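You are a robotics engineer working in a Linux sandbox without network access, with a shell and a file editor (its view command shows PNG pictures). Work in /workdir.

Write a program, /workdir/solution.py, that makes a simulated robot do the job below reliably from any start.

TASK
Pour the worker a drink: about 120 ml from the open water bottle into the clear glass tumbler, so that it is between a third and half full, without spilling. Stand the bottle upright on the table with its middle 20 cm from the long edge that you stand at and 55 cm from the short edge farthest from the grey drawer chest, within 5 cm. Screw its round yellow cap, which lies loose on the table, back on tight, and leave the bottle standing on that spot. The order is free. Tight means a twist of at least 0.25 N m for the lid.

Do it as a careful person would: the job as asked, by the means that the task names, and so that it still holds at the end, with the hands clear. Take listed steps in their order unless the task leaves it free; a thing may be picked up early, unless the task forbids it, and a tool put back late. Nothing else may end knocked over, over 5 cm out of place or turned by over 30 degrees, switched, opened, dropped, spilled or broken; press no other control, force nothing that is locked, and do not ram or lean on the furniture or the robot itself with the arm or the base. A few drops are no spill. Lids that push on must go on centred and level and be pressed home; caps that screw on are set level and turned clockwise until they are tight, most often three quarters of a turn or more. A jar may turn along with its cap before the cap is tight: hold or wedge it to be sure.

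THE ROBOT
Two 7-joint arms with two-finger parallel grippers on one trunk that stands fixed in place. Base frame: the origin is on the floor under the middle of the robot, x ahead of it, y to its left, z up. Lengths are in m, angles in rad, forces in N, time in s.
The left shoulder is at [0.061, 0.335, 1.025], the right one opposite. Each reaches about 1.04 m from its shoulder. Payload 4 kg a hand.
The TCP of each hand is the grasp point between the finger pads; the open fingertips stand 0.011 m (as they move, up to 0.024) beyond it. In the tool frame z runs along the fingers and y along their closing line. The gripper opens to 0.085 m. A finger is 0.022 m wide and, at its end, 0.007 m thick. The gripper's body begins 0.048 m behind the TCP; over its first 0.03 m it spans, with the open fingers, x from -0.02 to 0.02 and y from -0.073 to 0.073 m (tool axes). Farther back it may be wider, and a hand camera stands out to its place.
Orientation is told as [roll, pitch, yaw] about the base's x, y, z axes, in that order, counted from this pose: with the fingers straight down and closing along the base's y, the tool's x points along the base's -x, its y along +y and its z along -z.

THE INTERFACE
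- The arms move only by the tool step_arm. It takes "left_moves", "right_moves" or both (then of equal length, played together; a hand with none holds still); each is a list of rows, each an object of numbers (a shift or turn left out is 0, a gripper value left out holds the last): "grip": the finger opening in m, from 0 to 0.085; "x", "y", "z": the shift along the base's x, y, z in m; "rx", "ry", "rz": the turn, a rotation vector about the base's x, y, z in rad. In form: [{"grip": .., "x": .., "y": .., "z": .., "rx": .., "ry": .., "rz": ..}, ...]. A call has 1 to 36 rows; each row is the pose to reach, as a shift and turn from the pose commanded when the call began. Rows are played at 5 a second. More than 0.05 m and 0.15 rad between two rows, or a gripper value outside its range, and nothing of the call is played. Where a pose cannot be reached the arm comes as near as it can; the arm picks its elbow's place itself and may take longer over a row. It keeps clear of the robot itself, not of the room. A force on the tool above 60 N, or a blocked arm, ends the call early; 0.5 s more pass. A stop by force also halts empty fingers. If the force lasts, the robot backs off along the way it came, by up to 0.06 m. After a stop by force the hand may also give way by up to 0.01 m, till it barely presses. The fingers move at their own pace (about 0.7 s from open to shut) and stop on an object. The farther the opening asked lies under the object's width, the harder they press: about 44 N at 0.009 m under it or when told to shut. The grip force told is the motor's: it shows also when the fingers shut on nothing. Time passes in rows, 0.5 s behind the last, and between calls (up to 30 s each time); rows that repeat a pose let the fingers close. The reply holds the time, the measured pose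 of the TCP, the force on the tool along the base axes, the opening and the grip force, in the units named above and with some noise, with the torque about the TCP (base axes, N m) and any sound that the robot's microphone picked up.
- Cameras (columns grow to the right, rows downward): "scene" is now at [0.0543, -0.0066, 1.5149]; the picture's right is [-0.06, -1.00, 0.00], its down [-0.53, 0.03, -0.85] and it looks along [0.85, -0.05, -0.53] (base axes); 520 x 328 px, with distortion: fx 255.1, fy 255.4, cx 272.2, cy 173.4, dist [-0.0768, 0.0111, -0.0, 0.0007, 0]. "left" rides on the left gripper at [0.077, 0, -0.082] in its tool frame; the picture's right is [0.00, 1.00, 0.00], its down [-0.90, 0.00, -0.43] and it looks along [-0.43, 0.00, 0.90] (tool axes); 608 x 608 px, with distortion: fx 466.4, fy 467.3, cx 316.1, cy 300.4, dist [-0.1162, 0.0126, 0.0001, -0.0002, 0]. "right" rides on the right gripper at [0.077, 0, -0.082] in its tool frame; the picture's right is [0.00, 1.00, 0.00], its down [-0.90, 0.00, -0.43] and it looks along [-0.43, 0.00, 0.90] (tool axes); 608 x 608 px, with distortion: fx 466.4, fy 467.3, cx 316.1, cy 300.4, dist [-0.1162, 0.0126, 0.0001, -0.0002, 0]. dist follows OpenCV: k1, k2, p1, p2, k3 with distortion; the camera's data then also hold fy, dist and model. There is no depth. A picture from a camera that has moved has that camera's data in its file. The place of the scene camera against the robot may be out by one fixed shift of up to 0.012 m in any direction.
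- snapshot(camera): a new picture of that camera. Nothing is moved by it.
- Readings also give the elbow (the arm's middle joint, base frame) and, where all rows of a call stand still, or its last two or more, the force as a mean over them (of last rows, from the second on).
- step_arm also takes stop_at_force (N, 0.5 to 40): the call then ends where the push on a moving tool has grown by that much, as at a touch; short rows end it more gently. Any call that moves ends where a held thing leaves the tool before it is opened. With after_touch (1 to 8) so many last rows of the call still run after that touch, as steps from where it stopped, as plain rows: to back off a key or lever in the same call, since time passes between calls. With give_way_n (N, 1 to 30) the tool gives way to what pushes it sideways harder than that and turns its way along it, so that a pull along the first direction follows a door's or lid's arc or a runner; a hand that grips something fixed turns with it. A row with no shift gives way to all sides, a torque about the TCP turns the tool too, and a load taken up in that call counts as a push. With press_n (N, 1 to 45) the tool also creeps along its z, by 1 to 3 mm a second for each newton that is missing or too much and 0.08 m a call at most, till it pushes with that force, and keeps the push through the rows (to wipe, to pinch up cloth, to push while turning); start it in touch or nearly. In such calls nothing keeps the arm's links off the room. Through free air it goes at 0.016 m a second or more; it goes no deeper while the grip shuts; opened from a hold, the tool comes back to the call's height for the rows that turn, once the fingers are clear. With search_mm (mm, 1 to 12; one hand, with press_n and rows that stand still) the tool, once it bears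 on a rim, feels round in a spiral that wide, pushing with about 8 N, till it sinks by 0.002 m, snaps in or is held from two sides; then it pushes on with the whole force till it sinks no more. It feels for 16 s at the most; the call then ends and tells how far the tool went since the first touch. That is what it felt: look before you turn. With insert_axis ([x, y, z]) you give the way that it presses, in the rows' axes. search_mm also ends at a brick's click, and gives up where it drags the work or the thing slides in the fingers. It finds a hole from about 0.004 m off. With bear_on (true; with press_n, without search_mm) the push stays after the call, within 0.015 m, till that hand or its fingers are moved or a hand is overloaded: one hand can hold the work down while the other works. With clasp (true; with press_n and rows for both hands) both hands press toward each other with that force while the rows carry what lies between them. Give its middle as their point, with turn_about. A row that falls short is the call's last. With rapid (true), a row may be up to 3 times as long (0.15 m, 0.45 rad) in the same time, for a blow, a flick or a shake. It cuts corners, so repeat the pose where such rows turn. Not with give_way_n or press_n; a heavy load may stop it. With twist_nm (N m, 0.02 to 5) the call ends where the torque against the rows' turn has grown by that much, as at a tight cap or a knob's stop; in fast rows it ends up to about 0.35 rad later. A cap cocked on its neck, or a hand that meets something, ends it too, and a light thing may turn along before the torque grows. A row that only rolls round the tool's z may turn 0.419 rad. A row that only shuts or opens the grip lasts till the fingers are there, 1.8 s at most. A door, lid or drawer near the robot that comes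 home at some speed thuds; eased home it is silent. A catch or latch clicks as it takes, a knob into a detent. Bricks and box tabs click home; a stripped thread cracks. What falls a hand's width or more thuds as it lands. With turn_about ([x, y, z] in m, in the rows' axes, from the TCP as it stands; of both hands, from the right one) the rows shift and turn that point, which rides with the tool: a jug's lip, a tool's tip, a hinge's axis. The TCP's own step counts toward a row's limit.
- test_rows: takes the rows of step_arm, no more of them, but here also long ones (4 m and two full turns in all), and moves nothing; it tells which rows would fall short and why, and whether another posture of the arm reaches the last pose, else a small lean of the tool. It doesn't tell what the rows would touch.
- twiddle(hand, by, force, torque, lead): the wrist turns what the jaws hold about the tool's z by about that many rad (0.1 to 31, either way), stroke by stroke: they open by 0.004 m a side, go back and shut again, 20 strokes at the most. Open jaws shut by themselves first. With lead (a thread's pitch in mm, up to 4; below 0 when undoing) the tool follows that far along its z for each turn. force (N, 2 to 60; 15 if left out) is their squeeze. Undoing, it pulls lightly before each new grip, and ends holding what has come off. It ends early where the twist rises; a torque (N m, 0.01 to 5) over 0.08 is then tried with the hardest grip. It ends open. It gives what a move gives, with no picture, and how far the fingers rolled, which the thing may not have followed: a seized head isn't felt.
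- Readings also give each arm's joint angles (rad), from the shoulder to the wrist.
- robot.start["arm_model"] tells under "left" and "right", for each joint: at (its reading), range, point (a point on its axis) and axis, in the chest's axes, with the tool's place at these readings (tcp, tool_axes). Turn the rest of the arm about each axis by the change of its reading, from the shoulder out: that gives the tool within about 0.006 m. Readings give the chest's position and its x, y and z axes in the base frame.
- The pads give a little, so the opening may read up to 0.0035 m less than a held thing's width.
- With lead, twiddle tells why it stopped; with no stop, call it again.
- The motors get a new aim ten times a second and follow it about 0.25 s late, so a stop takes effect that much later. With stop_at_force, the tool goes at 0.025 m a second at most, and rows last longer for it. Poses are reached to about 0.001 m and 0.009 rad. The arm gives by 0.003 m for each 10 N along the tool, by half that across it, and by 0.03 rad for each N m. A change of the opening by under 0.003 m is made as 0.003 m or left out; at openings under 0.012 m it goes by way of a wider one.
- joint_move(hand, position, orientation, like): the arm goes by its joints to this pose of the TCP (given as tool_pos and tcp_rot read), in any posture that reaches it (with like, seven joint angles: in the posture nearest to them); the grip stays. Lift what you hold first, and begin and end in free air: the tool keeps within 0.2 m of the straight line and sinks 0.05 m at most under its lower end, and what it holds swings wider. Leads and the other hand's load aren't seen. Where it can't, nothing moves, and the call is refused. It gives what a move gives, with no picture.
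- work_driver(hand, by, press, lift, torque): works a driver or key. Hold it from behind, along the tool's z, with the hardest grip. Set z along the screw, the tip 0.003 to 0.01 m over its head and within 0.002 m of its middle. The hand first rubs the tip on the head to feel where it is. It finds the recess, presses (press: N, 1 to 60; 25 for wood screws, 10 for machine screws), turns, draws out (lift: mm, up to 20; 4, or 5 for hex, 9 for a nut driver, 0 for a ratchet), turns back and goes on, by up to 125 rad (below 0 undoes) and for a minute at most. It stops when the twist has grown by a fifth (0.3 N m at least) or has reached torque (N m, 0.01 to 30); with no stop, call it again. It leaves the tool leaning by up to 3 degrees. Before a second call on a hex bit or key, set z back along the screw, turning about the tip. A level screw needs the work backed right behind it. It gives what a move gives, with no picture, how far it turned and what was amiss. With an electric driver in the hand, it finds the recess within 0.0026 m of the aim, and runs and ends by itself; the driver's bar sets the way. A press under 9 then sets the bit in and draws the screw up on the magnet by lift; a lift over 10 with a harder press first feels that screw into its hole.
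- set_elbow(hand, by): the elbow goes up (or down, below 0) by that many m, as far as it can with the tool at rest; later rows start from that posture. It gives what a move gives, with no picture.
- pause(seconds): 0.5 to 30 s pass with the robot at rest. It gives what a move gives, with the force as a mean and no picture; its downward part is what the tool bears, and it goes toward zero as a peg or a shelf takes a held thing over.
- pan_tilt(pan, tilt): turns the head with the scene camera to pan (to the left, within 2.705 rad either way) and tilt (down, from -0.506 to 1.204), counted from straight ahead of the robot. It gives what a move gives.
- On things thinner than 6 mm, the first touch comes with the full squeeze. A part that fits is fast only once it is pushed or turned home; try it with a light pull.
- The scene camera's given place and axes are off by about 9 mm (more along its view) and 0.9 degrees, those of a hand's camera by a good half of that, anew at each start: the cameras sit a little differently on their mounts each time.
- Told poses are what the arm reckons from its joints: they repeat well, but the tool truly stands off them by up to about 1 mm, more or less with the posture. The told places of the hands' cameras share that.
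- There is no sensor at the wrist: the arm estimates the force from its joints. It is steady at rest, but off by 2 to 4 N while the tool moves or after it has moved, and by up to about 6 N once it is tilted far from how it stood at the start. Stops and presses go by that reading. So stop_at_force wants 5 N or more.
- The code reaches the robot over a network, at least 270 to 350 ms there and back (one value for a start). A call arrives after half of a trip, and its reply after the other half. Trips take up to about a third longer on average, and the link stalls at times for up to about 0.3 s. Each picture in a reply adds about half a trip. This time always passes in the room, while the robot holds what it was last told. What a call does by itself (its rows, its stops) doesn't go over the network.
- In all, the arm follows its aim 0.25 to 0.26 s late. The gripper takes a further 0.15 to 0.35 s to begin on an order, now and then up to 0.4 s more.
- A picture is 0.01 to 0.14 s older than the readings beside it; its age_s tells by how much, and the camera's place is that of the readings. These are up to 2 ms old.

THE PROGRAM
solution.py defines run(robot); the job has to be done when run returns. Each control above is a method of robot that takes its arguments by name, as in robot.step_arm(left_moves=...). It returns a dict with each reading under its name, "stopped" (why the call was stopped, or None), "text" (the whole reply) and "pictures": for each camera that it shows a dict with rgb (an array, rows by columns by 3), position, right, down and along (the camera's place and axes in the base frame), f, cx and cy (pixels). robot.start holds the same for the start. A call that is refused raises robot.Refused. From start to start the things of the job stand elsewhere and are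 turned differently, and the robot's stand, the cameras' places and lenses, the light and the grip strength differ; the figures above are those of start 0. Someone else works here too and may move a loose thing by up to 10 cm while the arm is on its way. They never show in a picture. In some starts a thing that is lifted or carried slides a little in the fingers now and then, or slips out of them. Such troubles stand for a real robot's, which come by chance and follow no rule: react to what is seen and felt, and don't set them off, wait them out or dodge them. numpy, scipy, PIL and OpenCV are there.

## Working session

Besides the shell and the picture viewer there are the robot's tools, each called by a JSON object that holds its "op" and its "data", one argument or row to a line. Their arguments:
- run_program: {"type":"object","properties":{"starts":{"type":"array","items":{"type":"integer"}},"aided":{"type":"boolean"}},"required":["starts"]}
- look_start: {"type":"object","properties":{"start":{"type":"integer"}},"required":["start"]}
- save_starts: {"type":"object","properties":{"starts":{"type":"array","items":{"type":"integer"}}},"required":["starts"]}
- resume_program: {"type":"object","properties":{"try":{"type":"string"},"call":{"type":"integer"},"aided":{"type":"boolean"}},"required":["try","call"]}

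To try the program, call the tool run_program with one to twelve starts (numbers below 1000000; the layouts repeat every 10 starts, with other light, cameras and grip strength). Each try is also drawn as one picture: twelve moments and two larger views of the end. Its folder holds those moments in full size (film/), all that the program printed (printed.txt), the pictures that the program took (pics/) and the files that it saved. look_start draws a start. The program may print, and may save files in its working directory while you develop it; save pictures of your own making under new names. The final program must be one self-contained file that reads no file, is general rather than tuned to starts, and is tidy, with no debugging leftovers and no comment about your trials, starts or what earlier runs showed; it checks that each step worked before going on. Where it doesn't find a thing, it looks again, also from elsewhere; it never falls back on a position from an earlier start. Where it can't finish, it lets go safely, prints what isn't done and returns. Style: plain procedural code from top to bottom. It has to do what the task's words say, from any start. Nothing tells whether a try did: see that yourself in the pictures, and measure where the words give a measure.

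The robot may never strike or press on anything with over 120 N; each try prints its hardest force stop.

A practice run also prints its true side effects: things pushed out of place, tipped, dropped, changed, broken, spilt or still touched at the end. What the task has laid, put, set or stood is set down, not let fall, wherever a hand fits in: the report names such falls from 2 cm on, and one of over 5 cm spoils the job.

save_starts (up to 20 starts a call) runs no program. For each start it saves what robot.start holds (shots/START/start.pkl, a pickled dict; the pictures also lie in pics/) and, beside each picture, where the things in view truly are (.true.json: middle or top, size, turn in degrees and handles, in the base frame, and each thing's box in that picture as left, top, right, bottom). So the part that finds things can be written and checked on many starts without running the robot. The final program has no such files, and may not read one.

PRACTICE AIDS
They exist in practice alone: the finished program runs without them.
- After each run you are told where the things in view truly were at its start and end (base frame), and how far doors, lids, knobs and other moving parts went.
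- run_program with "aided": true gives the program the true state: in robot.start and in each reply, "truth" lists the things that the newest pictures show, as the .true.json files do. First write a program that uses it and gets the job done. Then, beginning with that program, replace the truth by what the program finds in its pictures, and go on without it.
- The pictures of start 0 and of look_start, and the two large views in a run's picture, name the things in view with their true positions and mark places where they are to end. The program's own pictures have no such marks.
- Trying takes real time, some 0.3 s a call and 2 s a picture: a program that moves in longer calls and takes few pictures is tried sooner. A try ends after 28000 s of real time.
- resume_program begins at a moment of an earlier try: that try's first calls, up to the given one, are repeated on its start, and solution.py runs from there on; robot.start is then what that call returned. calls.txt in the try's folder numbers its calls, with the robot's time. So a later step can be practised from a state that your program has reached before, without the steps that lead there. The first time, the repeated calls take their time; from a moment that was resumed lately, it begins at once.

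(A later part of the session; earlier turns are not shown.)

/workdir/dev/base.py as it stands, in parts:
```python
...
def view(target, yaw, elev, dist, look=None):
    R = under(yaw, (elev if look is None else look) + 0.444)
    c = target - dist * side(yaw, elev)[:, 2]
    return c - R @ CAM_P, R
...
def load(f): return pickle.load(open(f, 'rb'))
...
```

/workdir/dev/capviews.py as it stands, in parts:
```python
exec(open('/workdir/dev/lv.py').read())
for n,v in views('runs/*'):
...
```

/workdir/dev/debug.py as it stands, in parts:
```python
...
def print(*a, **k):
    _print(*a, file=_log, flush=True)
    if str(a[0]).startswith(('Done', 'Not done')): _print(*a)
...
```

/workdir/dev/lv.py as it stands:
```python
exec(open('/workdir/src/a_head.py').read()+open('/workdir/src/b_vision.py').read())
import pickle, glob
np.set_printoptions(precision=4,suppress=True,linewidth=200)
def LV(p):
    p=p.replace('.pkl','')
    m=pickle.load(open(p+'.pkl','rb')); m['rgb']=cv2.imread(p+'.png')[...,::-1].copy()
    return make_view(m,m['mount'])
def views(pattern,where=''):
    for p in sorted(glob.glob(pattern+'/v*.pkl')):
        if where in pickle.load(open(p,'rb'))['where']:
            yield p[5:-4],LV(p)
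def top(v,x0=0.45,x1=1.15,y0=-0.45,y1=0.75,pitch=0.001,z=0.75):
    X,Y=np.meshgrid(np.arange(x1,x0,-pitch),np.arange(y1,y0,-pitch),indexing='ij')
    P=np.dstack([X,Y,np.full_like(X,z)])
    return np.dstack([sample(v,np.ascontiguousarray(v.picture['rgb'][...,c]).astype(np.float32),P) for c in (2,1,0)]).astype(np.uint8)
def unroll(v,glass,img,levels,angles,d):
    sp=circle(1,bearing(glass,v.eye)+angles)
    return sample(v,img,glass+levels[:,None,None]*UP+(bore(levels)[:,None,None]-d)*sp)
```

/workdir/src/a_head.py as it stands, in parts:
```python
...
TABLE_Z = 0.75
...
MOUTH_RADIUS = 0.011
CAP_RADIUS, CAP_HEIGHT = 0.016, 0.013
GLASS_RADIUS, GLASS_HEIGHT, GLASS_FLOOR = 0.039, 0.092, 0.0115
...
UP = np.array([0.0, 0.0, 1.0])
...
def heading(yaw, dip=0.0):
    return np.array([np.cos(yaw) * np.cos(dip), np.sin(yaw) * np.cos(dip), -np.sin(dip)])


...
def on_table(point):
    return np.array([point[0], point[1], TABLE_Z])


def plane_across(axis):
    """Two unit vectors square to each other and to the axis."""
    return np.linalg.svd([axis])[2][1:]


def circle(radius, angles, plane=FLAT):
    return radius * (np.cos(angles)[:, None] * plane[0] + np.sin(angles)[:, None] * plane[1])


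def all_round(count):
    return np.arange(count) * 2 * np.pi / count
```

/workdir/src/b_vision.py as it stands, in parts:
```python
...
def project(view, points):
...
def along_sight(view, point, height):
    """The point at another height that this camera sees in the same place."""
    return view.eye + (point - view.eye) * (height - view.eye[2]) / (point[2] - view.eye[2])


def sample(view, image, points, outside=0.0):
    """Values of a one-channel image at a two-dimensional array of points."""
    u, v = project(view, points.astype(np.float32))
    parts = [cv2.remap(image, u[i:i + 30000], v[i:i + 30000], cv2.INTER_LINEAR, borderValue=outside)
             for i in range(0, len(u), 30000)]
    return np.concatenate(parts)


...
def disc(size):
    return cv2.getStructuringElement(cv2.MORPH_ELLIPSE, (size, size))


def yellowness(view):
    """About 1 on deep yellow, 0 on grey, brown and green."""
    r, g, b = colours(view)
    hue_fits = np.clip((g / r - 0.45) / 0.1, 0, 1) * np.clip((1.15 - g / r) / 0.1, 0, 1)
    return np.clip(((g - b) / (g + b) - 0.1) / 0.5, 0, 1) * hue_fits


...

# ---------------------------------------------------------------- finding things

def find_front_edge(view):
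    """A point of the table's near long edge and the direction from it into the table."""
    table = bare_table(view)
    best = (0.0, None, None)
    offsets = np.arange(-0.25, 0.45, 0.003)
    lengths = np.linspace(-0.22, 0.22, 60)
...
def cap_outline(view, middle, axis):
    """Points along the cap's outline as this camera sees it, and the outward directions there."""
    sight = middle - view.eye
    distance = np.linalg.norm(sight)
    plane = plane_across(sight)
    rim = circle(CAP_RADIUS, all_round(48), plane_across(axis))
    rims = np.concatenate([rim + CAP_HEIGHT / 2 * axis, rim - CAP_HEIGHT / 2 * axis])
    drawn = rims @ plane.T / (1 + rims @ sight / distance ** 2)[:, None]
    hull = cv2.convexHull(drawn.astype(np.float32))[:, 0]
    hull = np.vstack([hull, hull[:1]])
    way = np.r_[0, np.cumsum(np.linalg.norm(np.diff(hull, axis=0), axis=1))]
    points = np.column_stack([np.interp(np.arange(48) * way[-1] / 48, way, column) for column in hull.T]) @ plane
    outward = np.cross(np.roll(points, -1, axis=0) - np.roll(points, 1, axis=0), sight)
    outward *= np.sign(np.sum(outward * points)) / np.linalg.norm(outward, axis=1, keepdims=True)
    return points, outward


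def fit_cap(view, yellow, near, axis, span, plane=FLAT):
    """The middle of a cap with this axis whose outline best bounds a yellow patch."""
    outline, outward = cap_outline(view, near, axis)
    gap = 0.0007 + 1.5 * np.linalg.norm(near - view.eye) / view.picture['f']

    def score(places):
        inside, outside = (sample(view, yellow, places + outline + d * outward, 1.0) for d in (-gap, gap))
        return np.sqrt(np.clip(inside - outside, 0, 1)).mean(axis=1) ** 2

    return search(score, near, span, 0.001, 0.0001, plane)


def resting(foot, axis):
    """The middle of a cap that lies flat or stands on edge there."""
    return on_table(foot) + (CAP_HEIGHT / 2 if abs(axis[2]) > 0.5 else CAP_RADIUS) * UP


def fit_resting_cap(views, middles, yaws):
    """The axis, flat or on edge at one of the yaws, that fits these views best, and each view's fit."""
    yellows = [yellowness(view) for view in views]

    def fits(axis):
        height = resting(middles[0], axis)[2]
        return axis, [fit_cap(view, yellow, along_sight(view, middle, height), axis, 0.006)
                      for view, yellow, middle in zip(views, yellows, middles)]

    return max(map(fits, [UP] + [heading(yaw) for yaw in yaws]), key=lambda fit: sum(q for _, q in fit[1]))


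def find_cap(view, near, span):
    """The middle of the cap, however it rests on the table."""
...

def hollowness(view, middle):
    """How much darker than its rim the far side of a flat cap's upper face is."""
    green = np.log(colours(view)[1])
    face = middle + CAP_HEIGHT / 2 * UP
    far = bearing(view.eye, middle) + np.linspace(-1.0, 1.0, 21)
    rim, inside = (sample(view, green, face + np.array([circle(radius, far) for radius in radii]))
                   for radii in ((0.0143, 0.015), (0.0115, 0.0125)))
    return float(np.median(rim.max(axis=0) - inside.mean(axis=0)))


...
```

```bash
cd /workdir; cat > dev/capfit.py <<'E'
exec(open('/workdir/dev/lv.py').read())
names=['009_start0/v003','009_start0/v005','009_start0/v007','010_start0/v003','010_start0/v005','010_start0/v006','011_start2/v004','012_start1/v003','012_start1/v047','012_start1/v049','012_start1/v050','012_start1/v051','012_start1/v052','012_start2/v053','012_start2/v058']
tiles=[]
for n in names:
    v=LV('runs/'+n); t=v.picture['truth']['lid']; c=np.array(t['centre'])
    y=yellowness(v)
    if c[2]>0.77:
        ax=UP; p,q=fit_cap(v,y,c,UP,0.006)
    else:
        ax,f=fit_resting_cap([v],[c],all_round(16)[:8]); p,q=f[0]
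    o,_=cap_outline(v,p,ax)
    u,w=project(v,p); u,w=int(u),int(w); R=80;S=2
    rgb=cv2.copyMakeBorder(v.picture['rgb'],R,R,R,R,0)[w:w+2*R,u:u+2*R,::-1]
    yy=cv2.copyMakeBorder((y*255).astype(np.uint8),R,R,R,R,0)[w:w+2*R,u:u+2*R]
    a=cv2.resize(rgb,None,fx=S,fy=S); b=cv2.cvtColor(cv2.resize(yy,None,fx=S,fy=S),cv2.COLOR_GRAY2BGR)
    for U,W in zip(*project(v,p+o)):
        cv2.circle(a,(int((U-u+R+.5)*S),int((W-w+R+.5)*S)),1,(255,0,0),-1)
    cv2.putText(a,n[:3]+n[-6:]+' %.2f'%q,(2,14),0,0.5,(0,0,255),1)
    tiles.append(a); print(n,ax,(p-c)*1000,q)
cv2.imwrite('pics/m.png',np.vstack([np.hstack(tiles[i:i+5]) for i in range(0,15,5)]))
E
python3 dev/capfit.py
```

```text
009_start0/v003 [0. 0. 1.] [1.8528 1.1998 0.5   ] 0.4383559823036194
009_start0/v005 [0. 0. 1.] [-3.5003  1.2366  0.5   ] 0.42898115515708923
009_start0/v007 [ 0.3827  0.9239 -0.    ] [-1.5     4.3125 -0.    ] 0.461451917886734
010_start0/v003 [0. 0. 1.] [-2.0483  1.3074  0.5   ] 0.4426710605621338
010_start0/v005 [0. 0. 1.] [2.538  0.3738 0.5   ] 0.5961001515388489
010_start0/v006 [0. 0. 1.] [1.5541 1.1707 0.5   ] 0.602421760559082
011_start2/v004 [0. 0. 1.] [-2.3046  0.8141  0.5   ] 0.8423406481742859
012_start1/v003 [0. 0. 1.] [ 1.6864 -4.7931  0.5   ] 0.39304742217063904
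012_start1/v047 [0. 0. 1.] [-0.3674 -0.4324  0.5   ] 0.3451943099498749
012_start1/v049 [0. 0. 1.] [ 1.4499 -0.0772  0.5   ] 0.48316511511802673
012_start1/v050 [0. 0. 1.] [ 1.6862 -0.5156  0.5   ] 0.42197856307029724
012_start1/v051 [0. 0. 1.] [2.125  2.0625 0.    ] 0.25615471601486206
012_start1/v052 [ 1.  0. -0.] [-5.7551 -3.8338 10.    ] 0.2924503684043884
012_start2/v053 [0. 0. 1.] [-2.2523 -0.0765  0.5   ] 0.681510865688324
012_start2/v058 [0. 0. 1.] [-0.5  -0.75  0.  ] 0.6569092273712158
```

View /workdir/pics/m.png

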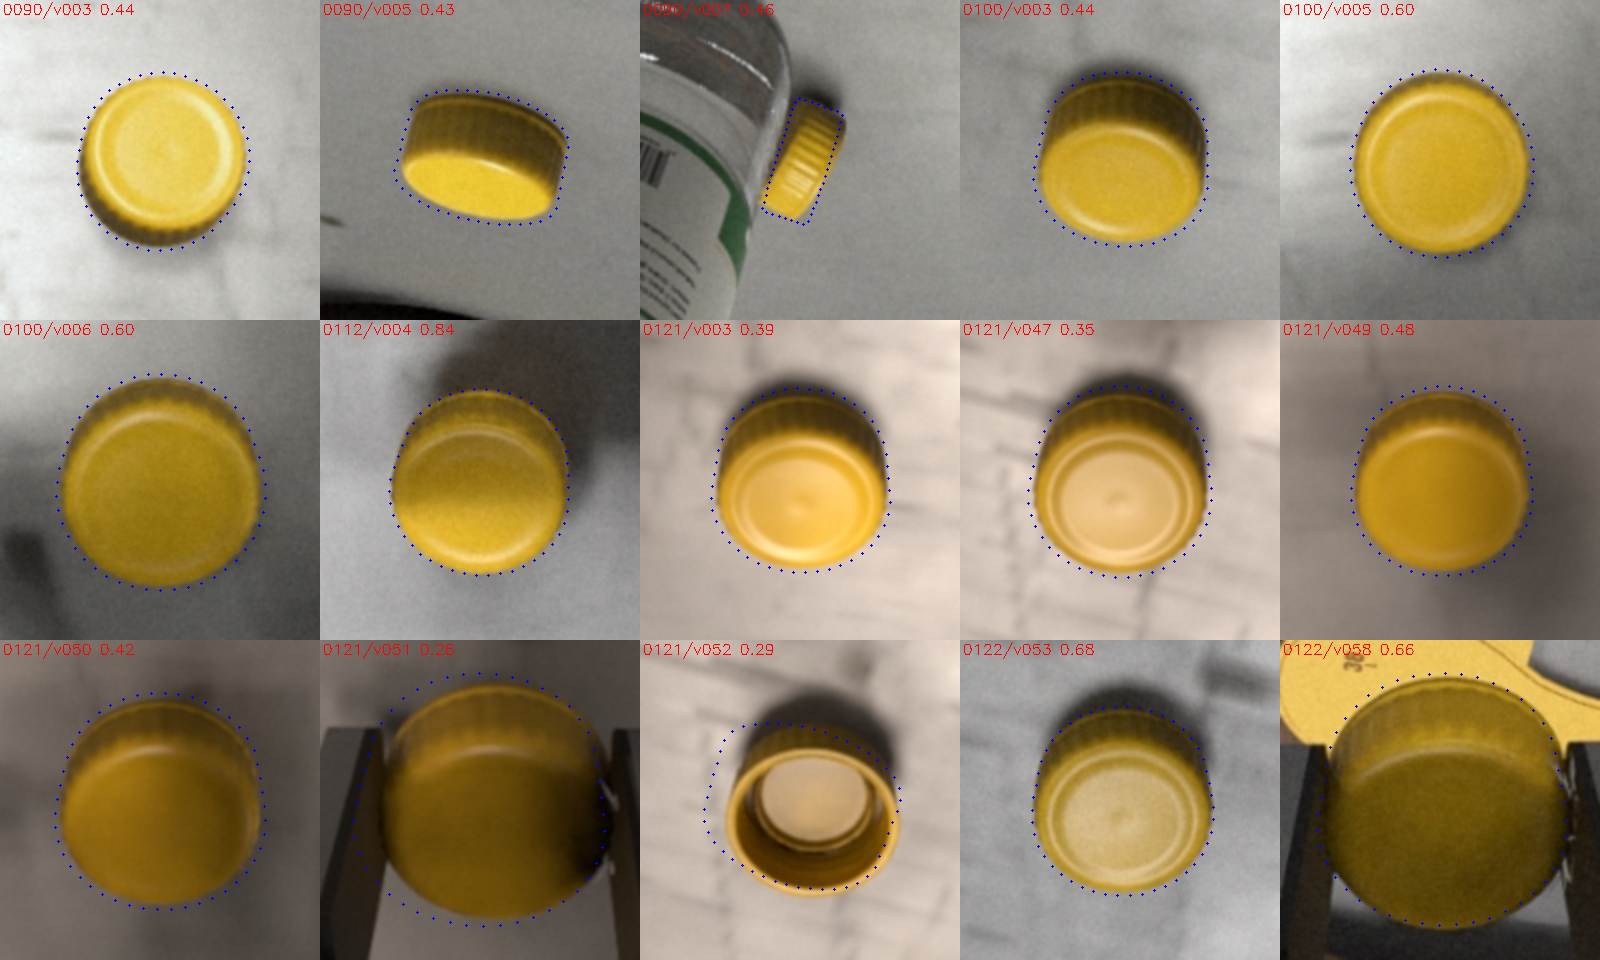

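```bash
cd /workdir; sed -i 's/tiles.append(a)/tiles.append(b)/' dev/capfit.py; python3 dev/capfit.py >/dev/null; sed -i 's/tiles.append(b)/tiles.append(a)/' dev/capfit.py
```

```text
(no output)
```

View /workdir/pics/m.png

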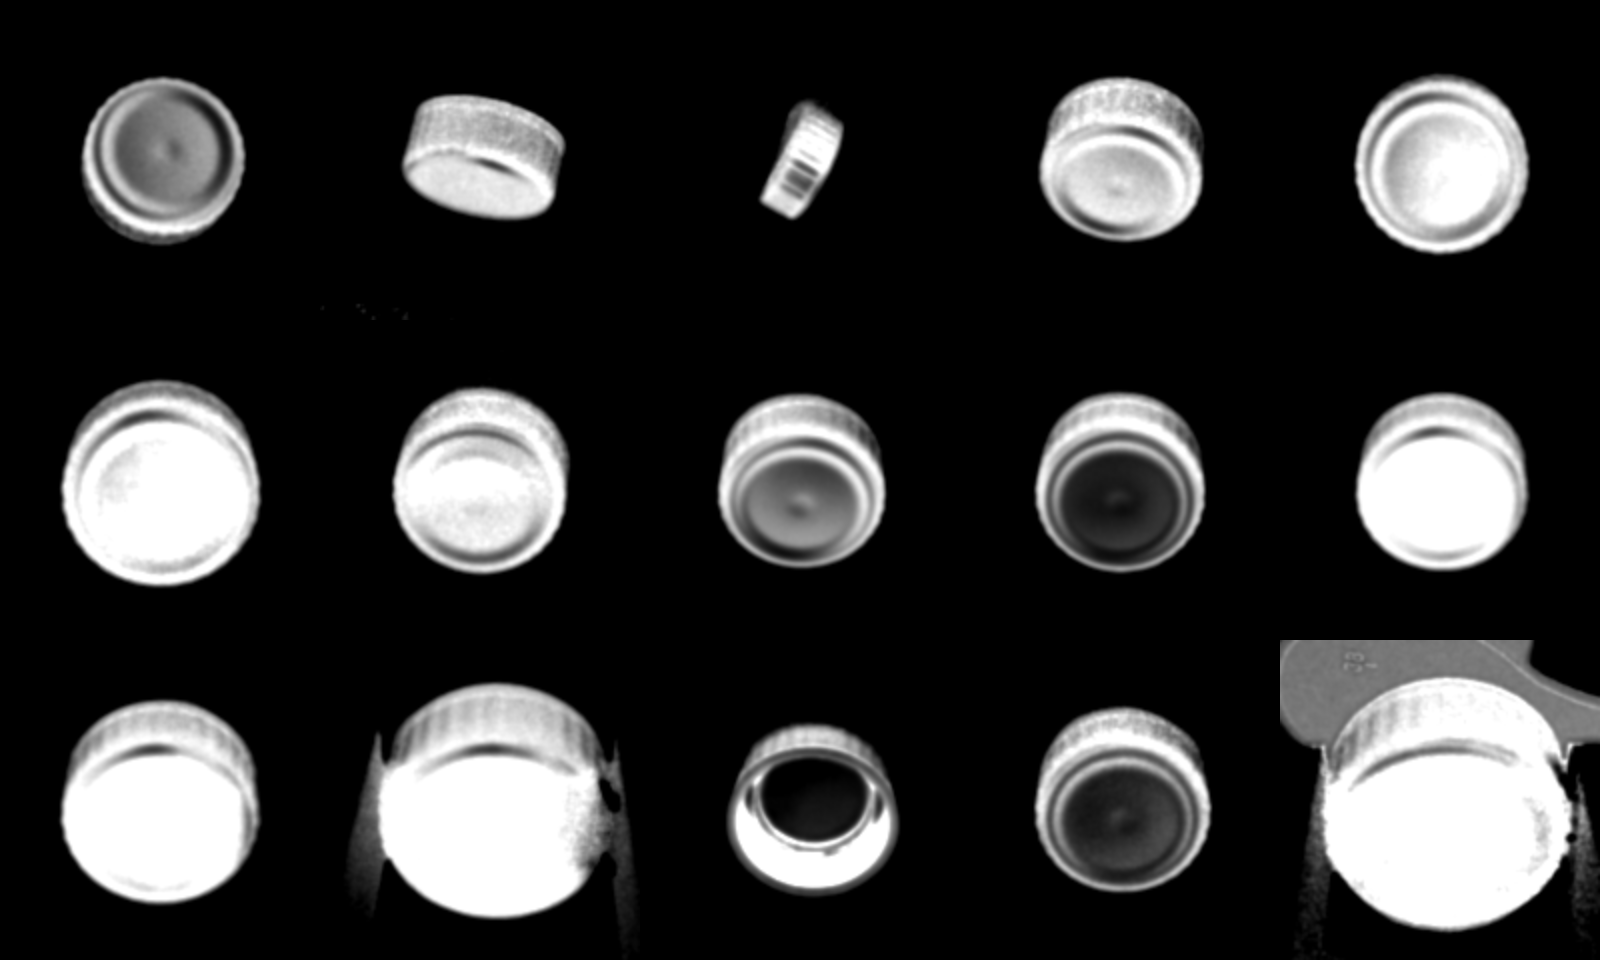

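```bash
cd /workdir; python3 - <<'E'
s=open('src/b_vision.py').read()
s=s.replace("""    rim = circle(CAP_RADIUS, all_round(48), plane_across(axis))
    rims = np.concatenate([rim + CAP_HEIGHT / 2 * axis, rim - CAP_HEIGHT / 2 * axis])
""","""    rim = circle(CAP_RADIUS - CAP_ROUNDING, all_round(48), plane_across(axis))
    rims = np.concatenate([rim + side * (CAP_HEIGHT / 2 - CAP_ROUNDING) * axis for side in (1, -1)])
""")
s=s.replace("""    gap = 0.0007 + 1.5 * np.linalg.norm(near - view.eye) / view.picture['f']

    def score(places):
        inside, outside = (sample(view, yellow, places + outline + d * outward, 1.0) for d in (-gap, gap))
        return np.sqrt(np.clip(inside - outside, 0, 1)).mean(axis=1) ** 2
""","""    gaps = 0.0003 + np.array([1, 2]) * np.linalg.norm(near - view.eye) / view.picture['f']

    def score(places):
        steps = [sample(view, yellow, places + outline - gap * outward)
                 - sample(view, yellow, places + outline + gap * outward, 1.0) for gap in gaps]
        return np.tanh(np.clip(steps, 0, 1) / 0.25).mean(axis=(0, 2))
""")
open('src/b_vision.py','w').write(s)
s=open('src/a_head.py').read()
s=s.replace("CAP_RADIUS, CAP_HEIGHT = 0.016, 0.013","CAP_RADIUS, CAP_HEIGHT, CAP_ROUNDING = 0.016, 0.013, 0.0005")
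open('src/a_head.py','w').write(s)
E
python3 dev/capfit.py
```

```text
009_start0/v003 [0. 0. 1.] [2.1028 1.0748 0.5   ] 0.9206860661506653
009_start0/v005 [0. 0. 1.] [-3.9378  1.3616  0.5   ] 0.9410122036933899
009_start0/v007 [ 0.3827  0.9239 -0.    ] [-1.5     4.1875 -0.    ] 0.8013076186180115
010_start0/v003 [0. 0. 1.] [-2.0483  1.3074  0.5   ] 0.9507649540901184
010_start0/v005 [0. 0. 1.] [2.2255 0.4988 0.5   ] 0.9820873737335205
010_start0/v006 [0. 0. 1.] [1.2416 1.2957 0.5   ] 0.9808570742607117
011_start2/v004 [0. 0. 1.] [-2.3671  0.5641  0.5   ] 0.9914395213127136
012_start1/v003 [0. 0. 1.] [ 1.7489 -4.7931  0.5   ] 0.9386926293373108
012_start1/v047 [0. 0. 1.] [-0.305  -0.4324  0.5   ] 0.9197012782096863
012_start1/v049 [0. 0. 1.] [1.325  0.0478 0.5   ] 0.9769951701164246
012_start1/v050 [0. 0. 1.] [ 1.6237 -0.3906  0.5   ] 0.9639427065849304
012_start1/v051 [0. 0. 1.] [ 1.9375 -0.125   0.    ] 0.7573345303535461
012_start1/v052 [0. 0. 1.] [ 1.0279 -0.1948  0.5   ] 0.8364388942718506
012_start2/v053 [0. 0. 1.] [-2.3149 -0.0765  0.5   ] 0.975259006023407
012_start2/v058 [0. 0. 1.] [-1.25 -0.5   0.  ] 0.7912890315055847
```

View /workdir/pics/m.png

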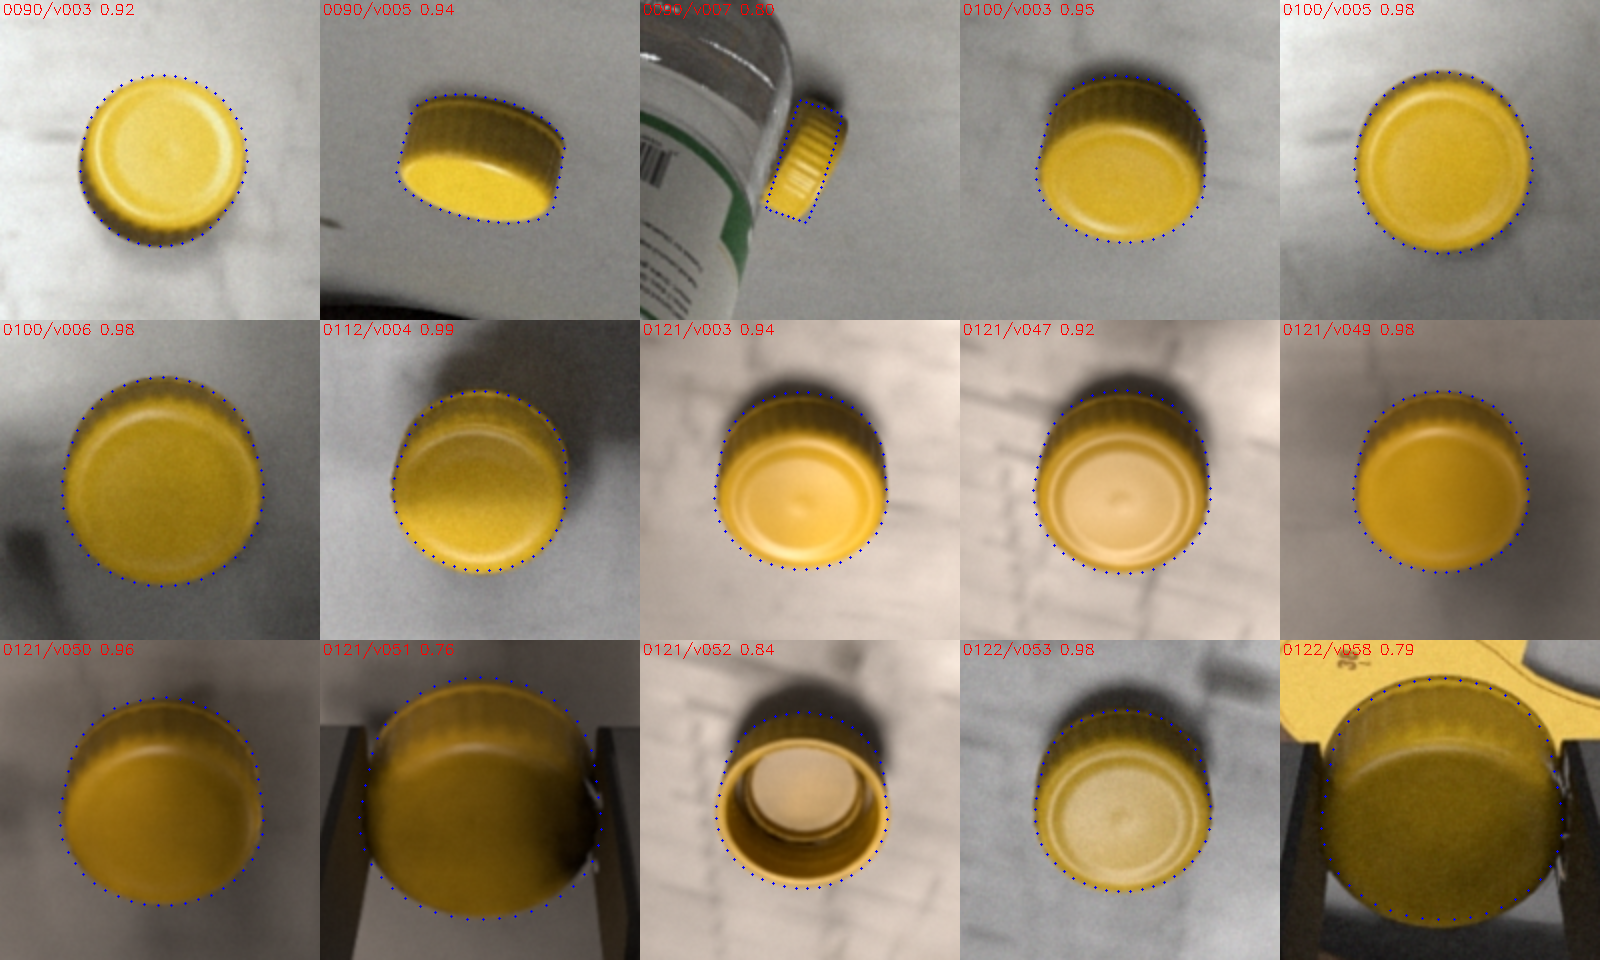

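```bash
cd /workdir; cat > dev/capall.py <<'E'
exec(open('/workdir/dev/lv.py').read())
import time
for n,v in views('runs/*'):
    t=v.picture['truth'].get('lid'); w=v.picture['where']
    if 'look_round' not in w and 'sight_cap' not in w and not w.endswith('fetch_cap'): continue
    if n[-3:]>'057' and '012_start1' in n: continue
    mid=on_table(v.eye)+[0.2,0,0] if 'look_round' in w else on_table(t['centre'])+[0.03,0.05,0] if t else None
    if mid is None: continue
    t0=time.time(); p,q=find_cap(v,mid,0.4 if 'look_round' in w else 0.13)
    print(n,w.split('/')[-1][:6],v.picture['hand'][0],'q %.2f'%q,p if not t else (p-t['centre'])*1000,'' if t else 'NO LID',t['tilt'] if t else '','%.1fs'%(time.time()-t0),'h %.2f'%hollowness(v,p))
E
python3 dev/capall.py
```

```text
009_start0/v001 look_r l q 0.92 [0.8014 0.2283 0.766 ] NO LID  0.5s h -0.14
009_start0/v002 look_r r q 0.91 [0.8256 0.2191 0.7565] NO LID  0.3s h -0.10
009_start0/v003 sight_ l q 0.92 [2.0965 1.0893 0.5   ]  0 0.1s h -0.11
009_start0/v004 sight_ l q 0.96 [ 0.0964 -0.7944  0.5   ]  0 0.1s h -0.13
009_start0/v005 sight_ l q 0.92 [-2.7034  1.2978  0.5   ]  0 0.1s h -0.26
009_start0/v007 fetch_ l q 0.83 [-1.6871  4.2275 -0.    ]  90 0.1s h -0.03
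009_start0/v008 look_r r q 0.64 [ 1.0576 -0.5329  0.766 ] NO LID  0.3s h -0.10
009_start0/v009 look_r l q 0.60 [0.5878 0.3575 0.766 ] NO LID  0.4s h 0.05
009_start0/v010 look_r r q 0.62 [ 1.0602 -0.5348  0.766 ] NO LID  0.3s h -0.06
009_start0/v011 look_r l q 0.90 [0.8197 0.0026 0.766 ] NO LID  0.4s h -0.07
009_start0/v012 look_r r q 0.29 [ 6.4777  2.2163 -0.    ]  90 0.2s h 0.01
009_start0/v013 look_r l q 0.75 [0.8965 0.8915 0.766 ] NO LID  0.4s h -0.07
009_start0/v014 look_r r q 0.57 [ 0.9036 -0.5719  0.7565] NO LID  0.2s h -0.00
009_start0/v015 look_r l q 0.88 [0.8148 0.0029 0.766 ] NO LID  0.4s h -0.07
010_start0/v001 look_r l q 0.92 [0.8011 0.2284 0.766 ] NO LID  0.4s h -0.13
010_start0/v002 look_r r q 0.92 [0.8254 0.219  0.7565] NO LID  0.3s h -0.10
010_start0/v003 sight_ l q 0.95 [-2.1159  1.251   0.5   ]  0 0.1s h -0.12
010_start0/v004 sight_ l q 0.98 [-0.0098 -0.8676  0.5   ]  0 0.1s h -0.10
010_start0/v005 sight_ l q 0.98 [2.1974 0.5086 0.5   ]  0 0.1s h -0.18
010_start0/v007 fetch_ l q 0.99 [1.4416 0.9912 0.5   ]  0 0.2s h -0.21
011_start1/v001 look_r l q 0.93 [0.7133 0.2168 0.766 ] NO LID  0.4s h -0.11
011_start1/v002 look_r r q 0.63 [  86.0451 -786.2675    0.5   ]  0 0.3s h -0.00
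011_start1/v003 look_r l q 0.79 [-1.6892 -6.1693  0.5   ]  0 0.3s h -0.02
011_start1/v004 look_r r q 0.64 [ 241.6827 -747.0504   10.    ]  0 0.3s h -0.02
011_start1/v005 look_r l q 0.76 [0.8585 0.8857 0.766 ] NO LID  0.4s h -0.06
011_start1/v006 look_r r q 0.98 [0.7174 0.2254 0.7565] NO LID  0.2s h -0.12
011_start1/v051 look_r r q 0.63 [ 0.8062 -0.5669  0.7565] NO LID  0.3s h -0.01
011_start1/v053 look_r r q 0.63 [ 0.8062 -0.5665  0.7565] NO LID  0.3s h 0.00
011_start1/v055 look_r r q 0.63 [ 0.8063 -0.5668  0.7565] NO LID  0.3s h -0.01
011_start1/v057 look_r r q 0.63 [ 0.9642 -0.5245  0.766 ] NO LID  0.3s h -0.03
011_start1/v059 look_r r q 0.63 [ 0.8063 -0.5666  0.7565] NO LID  0.4s h -0.00
011_start2/v001 look_r l q 0.97 [0.7654 0.2216 0.766 ] NO LID  0.4s h -0.11
011_start2/v002 look_r r q 0.85 [0.7595 0.2023 0.766 ] NO LID  0.2s h -0.09
011_start2/v003 sight_ l q 0.97 [-1.1796  1.0303  0.5   ]  0 0.1s h -0.16
011_start2/v004 sight_ l q 0.99 [-2.4042  0.5976  0.5   ]  0 0.1s h -0.08
011_start2/v005 sight_ l q 0.99 [-1.7053 -0.7926  0.5   ]  0 0.1s h -0.04
011_start2/v007 fetch_ l q 0.99 [-0.0338  0.4526  0.5   ]  0 0.2s h -0.13
011_start2/v015 look_r r q 0.62 [ 1.0107 -0.5453  0.766 ] NO LID  0.2s h -0.05
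011_start2/v017 look_r r q 0.62 [ 1.0102 -0.547   0.766 ] NO LID  0.2s h -0.03
011_start2/v019 look_r r q 0.62 [ 1.0089 -0.5457  0.766 ] NO LID  0.2s h -0.02
011_start2/v021 look_r r q 0.61 [ 1.0107 -0.5475  0.766 ] NO LID  0.2s h -0.03
011_start2/v023 look_r r q 0.60 [ 1.0105 -0.5472  0.766 ] NO LID  0.2s h -0.05
012_start1/v001 look_r l q 0.93 [0.7125 0.2167 0.766 ] NO LID  0.5s h -0.13
012_start1/v002 look_r r q 0.63 [ 243.4278 -744.1862   10.    ]  0 0.4s h -0.04
012_start1/v003 sight_ l q 0.93 [ 1.7582 -4.7138  0.5   ]  0 0.1s h -0.12
012_start1/v004 sight_ l q 0.98 [5.5759 0.0539 0.5   ]  0 0.1s h -0.14
012_start1/v005 sight_ l q 0.97 [1.3773 4.5992 0.5   ]  0 0.1s h -0.14
012_start1/v007 fetch_ l q 0.98 [1.2659 0.0599 0.5   ]  0 0.2s h -0.23
012_start1/v047 sight_ l q 0.49 [-1.6429 -0.2836  0.5   ]  0 0.2s h -0.05
012_start1/v048 sight_ l q 0.96 [ 0.6611 -0.8882  0.5   ]  0 0.2s h 0.13
012_start1/v049 sight_ l q 0.98 [1.3242 0.0432 0.5   ]  0 0.2s h -0.11
012_start1/v052 sight_ l q 0.67 [ 2.362  -0.0992  0.5   ]  180 0.1s h 0.37
012_start1/v053 look_r l q 0.93 [-7.7086  0.6891 10.    ]  180 0.4s h 0.40
012_start1/v054 sight_ l q 0.70 [ 2.1043 -0.2253  0.5   ]  180 0.1s h 0.65
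012_start1/v055 look_r l q 0.93 [-7.6959  1.0319 10.    ]  180 0.4s h 0.39
012_start1/v056 sight_ l q 0.72 [ 2.1297 -0.1205  0.5   ]  180 0.1s h 0.68
012_start1/v057 look_r l q 0.93 [-7.6241  0.9317 10.    ]  180 0.5s h 0.41
012_start2/v001 look_r l q 0.97 [0.7653 0.2218 0.766 ] NO LID  0.4s h -0.13
012_start2/v002 look_r r q 0.95 [0.7653 0.2114 0.7565] NO LID  0.2s h -0.11
012_start2/v003 sight_ l q 0.97 [-0.8261  0.7601  0.5   ]  0 0.1s h -0.14
012_start2/v004 sight_ l q 0.99 [-2.2664  0.462   0.5   ]  0 0.1s h -0.08
012_start2/v005 sight_ l q 0.99 [-1.8974 -1.0403  0.5   ]  0 0.1s h -0.05
012_start2/v007 fetch_ l q 0.99 [-0.3157  0.3266  0.5   ]  0 0.2s h -0.14
012_start2/v053 sight_ l q 0.67 [-3.6194 -0.2326  0.5   ]  0 0.1s h -0.01
012_start2/v054 sight_ l q 0.99 [-1.4841 -0.9678  0.5   ]  0 0.2s h 0.02
012_start2/v055 sight_ l q 0.99 [-0.4434 -0.2084  0.5   ]  0 0.2s h -0.01
012_start2/v064 look_r r q 0.60 [ 326.4134 -795.9503 -224.    ]  0 0.2s h -0.03
012_start2/v065 look_r r q 0.63 [ 322.5562 -788.5139 -224.    ]  0 0.3s h -0.05
012_start2/v066 look_r r q 0.00 [  42.2532 -319.0207 -240.    ]  0 0.1s h 0.01
012_start2/v067 look_r r q 0.58 [ 166.8258 -826.6369 -233.5   ]  0 0.2s h -0.00
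```

```bash
cd /workdir; python3 - <<'E'
s=open('src/b_vision.py').read()
i=s.index('def fit_resting_cap'); j=s.index('def hollowness')
s=s[:i]+'''def fit_resting_cap(views, middles, yaws, span):
    """The axis, upright or level at one of the yaws, that fits these views best, and each view's fit."""
    yellows = [yellowness(view) for view in views]

    def fits(axis):
        return axis, [fit_cap(view, yellow, along_sight(view, middle, TABLE_Z + resting_height(axis)), axis, span)
                      for view, yellow, middle in zip(views, yellows, middles)]

    return max(map(fits, [UP] + [heading(yaw) for yaw in yaws]), key=lambda fit: sum(q for _, q in fit[1]))


def find_caps(view, near, span):
    """Middles of the yellow things shaped like the cap, lying flat or standing on edge, the best first."""
    pitch = 0.001
    x, y = np.meshgrid(*[np.arange(-span, span, pitch)] * 2)
    plane = on_table(near) + np.dstack([x, y, np.full_like(x, 0.01)])
    yellow = cv2.morphologyEx(sample(view, yellowness(view), plane), cv2.MORPH_CLOSE, disc(27))
    patch = cv2.GaussianBlur(yellow, (0, 0), 0.011 / pitch) - cv2.GaussianBlur(yellow, (0, 0), 0.02 / pitch)
    peaks = np.argwhere((patch == cv2.dilate(patch, np.ones((25, 25)))) & (patch > 0.03))
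    peaks = sorted(map(tuple, peaks), key=lambda peak: -patch[peak])[:10]
    fits = [fit_resting_cap([view], [plane[peak]], all_round(24)[:12], 0.01)[1][0] for peak in peaks]
    return [middle for middle, quality in sorted(fits, key=lambda fit: -fit[1]) if quality > CAP_SEEN]


'''+s[j:]
i=s.index('def resting('); j=s.index('def fit_resting_cap')
s=s[:i]+'''def resting_height(axis):
    """How high the middle of a cap is that lies flat or stands on edge."""
    return CAP_HEIGHT / 2 if abs(axis[2]) > 0.5 else CAP_RADIUS


'''+s[j:]
s=s.replace('''# ---------------------------------------------------------------- finding things

''','''# ---------------------------------------------------------------- finding things

# The least quality of a find that counts.
GLASS_SEEN, BOTTLE_SEEN, LABEL_SEEN, CAP_SEEN, RING_SEEN, WATER_SEEN = 0.3, 0.45, 0.2, 0.68, 0.2, 0.025


''')
s=s.replace('''def sample(view, image''','''def triangulate(sightings):
    """The point nearest to the lines of sight; each sighting is a view and a point found in it."""
    across = [plane_across(point - view.eye) for view, point in sightings]
    offsets = [plane @ point for plane, (_, point) in zip(across, sightings)]
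    return np.linalg.lstsq(np.vstack(across), np.concatenate(offsets), rcond=None)[0]


def sample(view, image''')
open('src/b_vision.py','w').write(s)
s=open('dev/capall.py').read()
s=s.replace("t0=time.time(); p,q=find_cap(v,mid,0.4 if 'look_round' in w else 0.13)","t0=time.time(); F=find_caps(v,mid,0.4 if 'look_round' in w else 0.13); q=len(F); p=F[0] if F else np.array([0,0,.76])")
s=s.replace("    print(n,","    if q!=1 or (t and np.linalg.norm(p-t['centre'])>0.003) or time.time()-t0>1: print(n,")
open('dev/capall.py','w').write(s)
E
python3 dev/capall.py; python3 -c "
import pickle,glob
f=sorted(glob.glob('shots/*/start.pkl'))[0]; s=pickle.load(open(f,'rb'))
for h in ('left','right'): print(h,s['arm_model'][h]['range'])"
```

```text
009_start0/v005 sight_ l q 1.00 [-4.087   1.3113  0.5   ]  0 0.2s h -0.28
009_start0/v007 fetch_ l q 1.00 [-1.645   4.0953 -0.    ]  90 0.1s h -0.04
009_start0/v008 look_r r q 0.00 [0.   0.   0.76] NO LID  0.5s h 0.00
009_start0/v009 look_r l q 0.00 [0.   0.   0.76] NO LID  0.9s h 0.00
009_start0/v010 look_r r q 0.00 [0.   0.   0.76] NO LID  0.7s h 0.00
009_start0/v012 look_r r q 0.00 [-826.    4.   -6.]  90 0.5s h 0.00
009_start0/v013 look_r l q 2.00 [0.8965 0.8916 0.766 ] NO LID  0.9s h -0.08
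009_start0/v014 look_r r q 0.00 [0.   0.   0.76] NO LID  0.3s h 0.00
011_start1/v002 look_r r q 0.00 [-720. -220.    4.]  0 0.6s h 0.00
011_start1/v003 look_r l q 1.00 [-1.5327 -6.0911  0.5   ]  0 0.7s h -0.01
011_start1/v004 look_r r q 0.00 [-720. -220.    4.]  0 0.6s h 0.00
011_start1/v051 look_r r q 0.00 [0.   0.   0.76] NO LID  0.5s h 0.00
011_start1/v053 look_r r q 0.00 [0.   0.   0.76] NO LID  0.5s h 0.00
011_start1/v055 look_r r q 0.00 [0.   0.   0.76] NO LID  0.7s h 0.00
011_start1/v057 look_r r q 0.00 [0.   0.   0.76] NO LID  0.6s h 0.00
011_start1/v059 look_r r q 0.00 [0.   0.   0.76] NO LID  0.6s h 0.00
011_start2/v015 look_r r q 0.00 [0.   0.   0.76] NO LID  0.4s h 0.00
011_start2/v017 look_r r q 0.00 [0.   0.   0.76] NO LID  0.4s h 0.00
011_start2/v019 look_r r q 0.00 [0.   0.   0.76] NO LID  0.3s h 0.00
011_start2/v021 look_r r q 0.00 [0.   0.   0.76] NO LID  0.3s h 0.00
011_start2/v023 look_r r q 0.00 [0.   0.   0.76] NO LID  0.4s h 0.00
012_start1/v002 look_r r q 0.00 [-720. -220.    4.]  0 0.7s h 0.00
012_start1/v003 sight_ l q 1.00 [ 1.7325 -4.7515  0.5   ]  0 0.1s h -0.12
012_start1/v004 sight_ l q 1.00 [5.5759 0.0539 0.5   ]  0 0.2s h -0.14
012_start1/v005 sight_ l q 1.00 [1.3773 4.5992 0.5   ]  0 0.2s h -0.14
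012_start1/v053 look_r l q 1.00 [-7.6832  0.6891 10.    ]  180 0.9s h 0.39
012_start1/v055 look_r l q 1.00 [-7.6833  1.0944 10.    ]  180 0.9s h 0.40
012_start1/v057 look_r l q 1.00 [-7.5988  0.919  10.    ]  180 0.9s h 0.40
012_start2/v064 look_r r q 0.00 [-678. -249. -230.]  0 0.2s h 0.00
012_start2/v065 look_r r q 0.00 [-678. -249. -230.]  0 0.6s h 0.00
012_start2/v066 look_r r q 0.00 [-678. -249. -230.]  0 0.1s h 0.00
012_start2/v067 look_r r q 0.00 [-678. -248. -230.]  0 0.3s h 0.00
left [[-3.05433, 3.05433], [-2.19911, 2.19911], [-3.05433, 3.05433], [0.03491, 2.53073], [-3.05433, 3.05433], [-2.04204, 2.04204], [-3.05433, 3.05433]]
right [[-3.05433, 3.05433], [-2.19911, 2.19911], [-3.05433, 3.05433], [0.03491, 2.53073], [-3.05433, 3.05433], [-2.04204, 2.04204], [-3.05433, 3.05433]]
```

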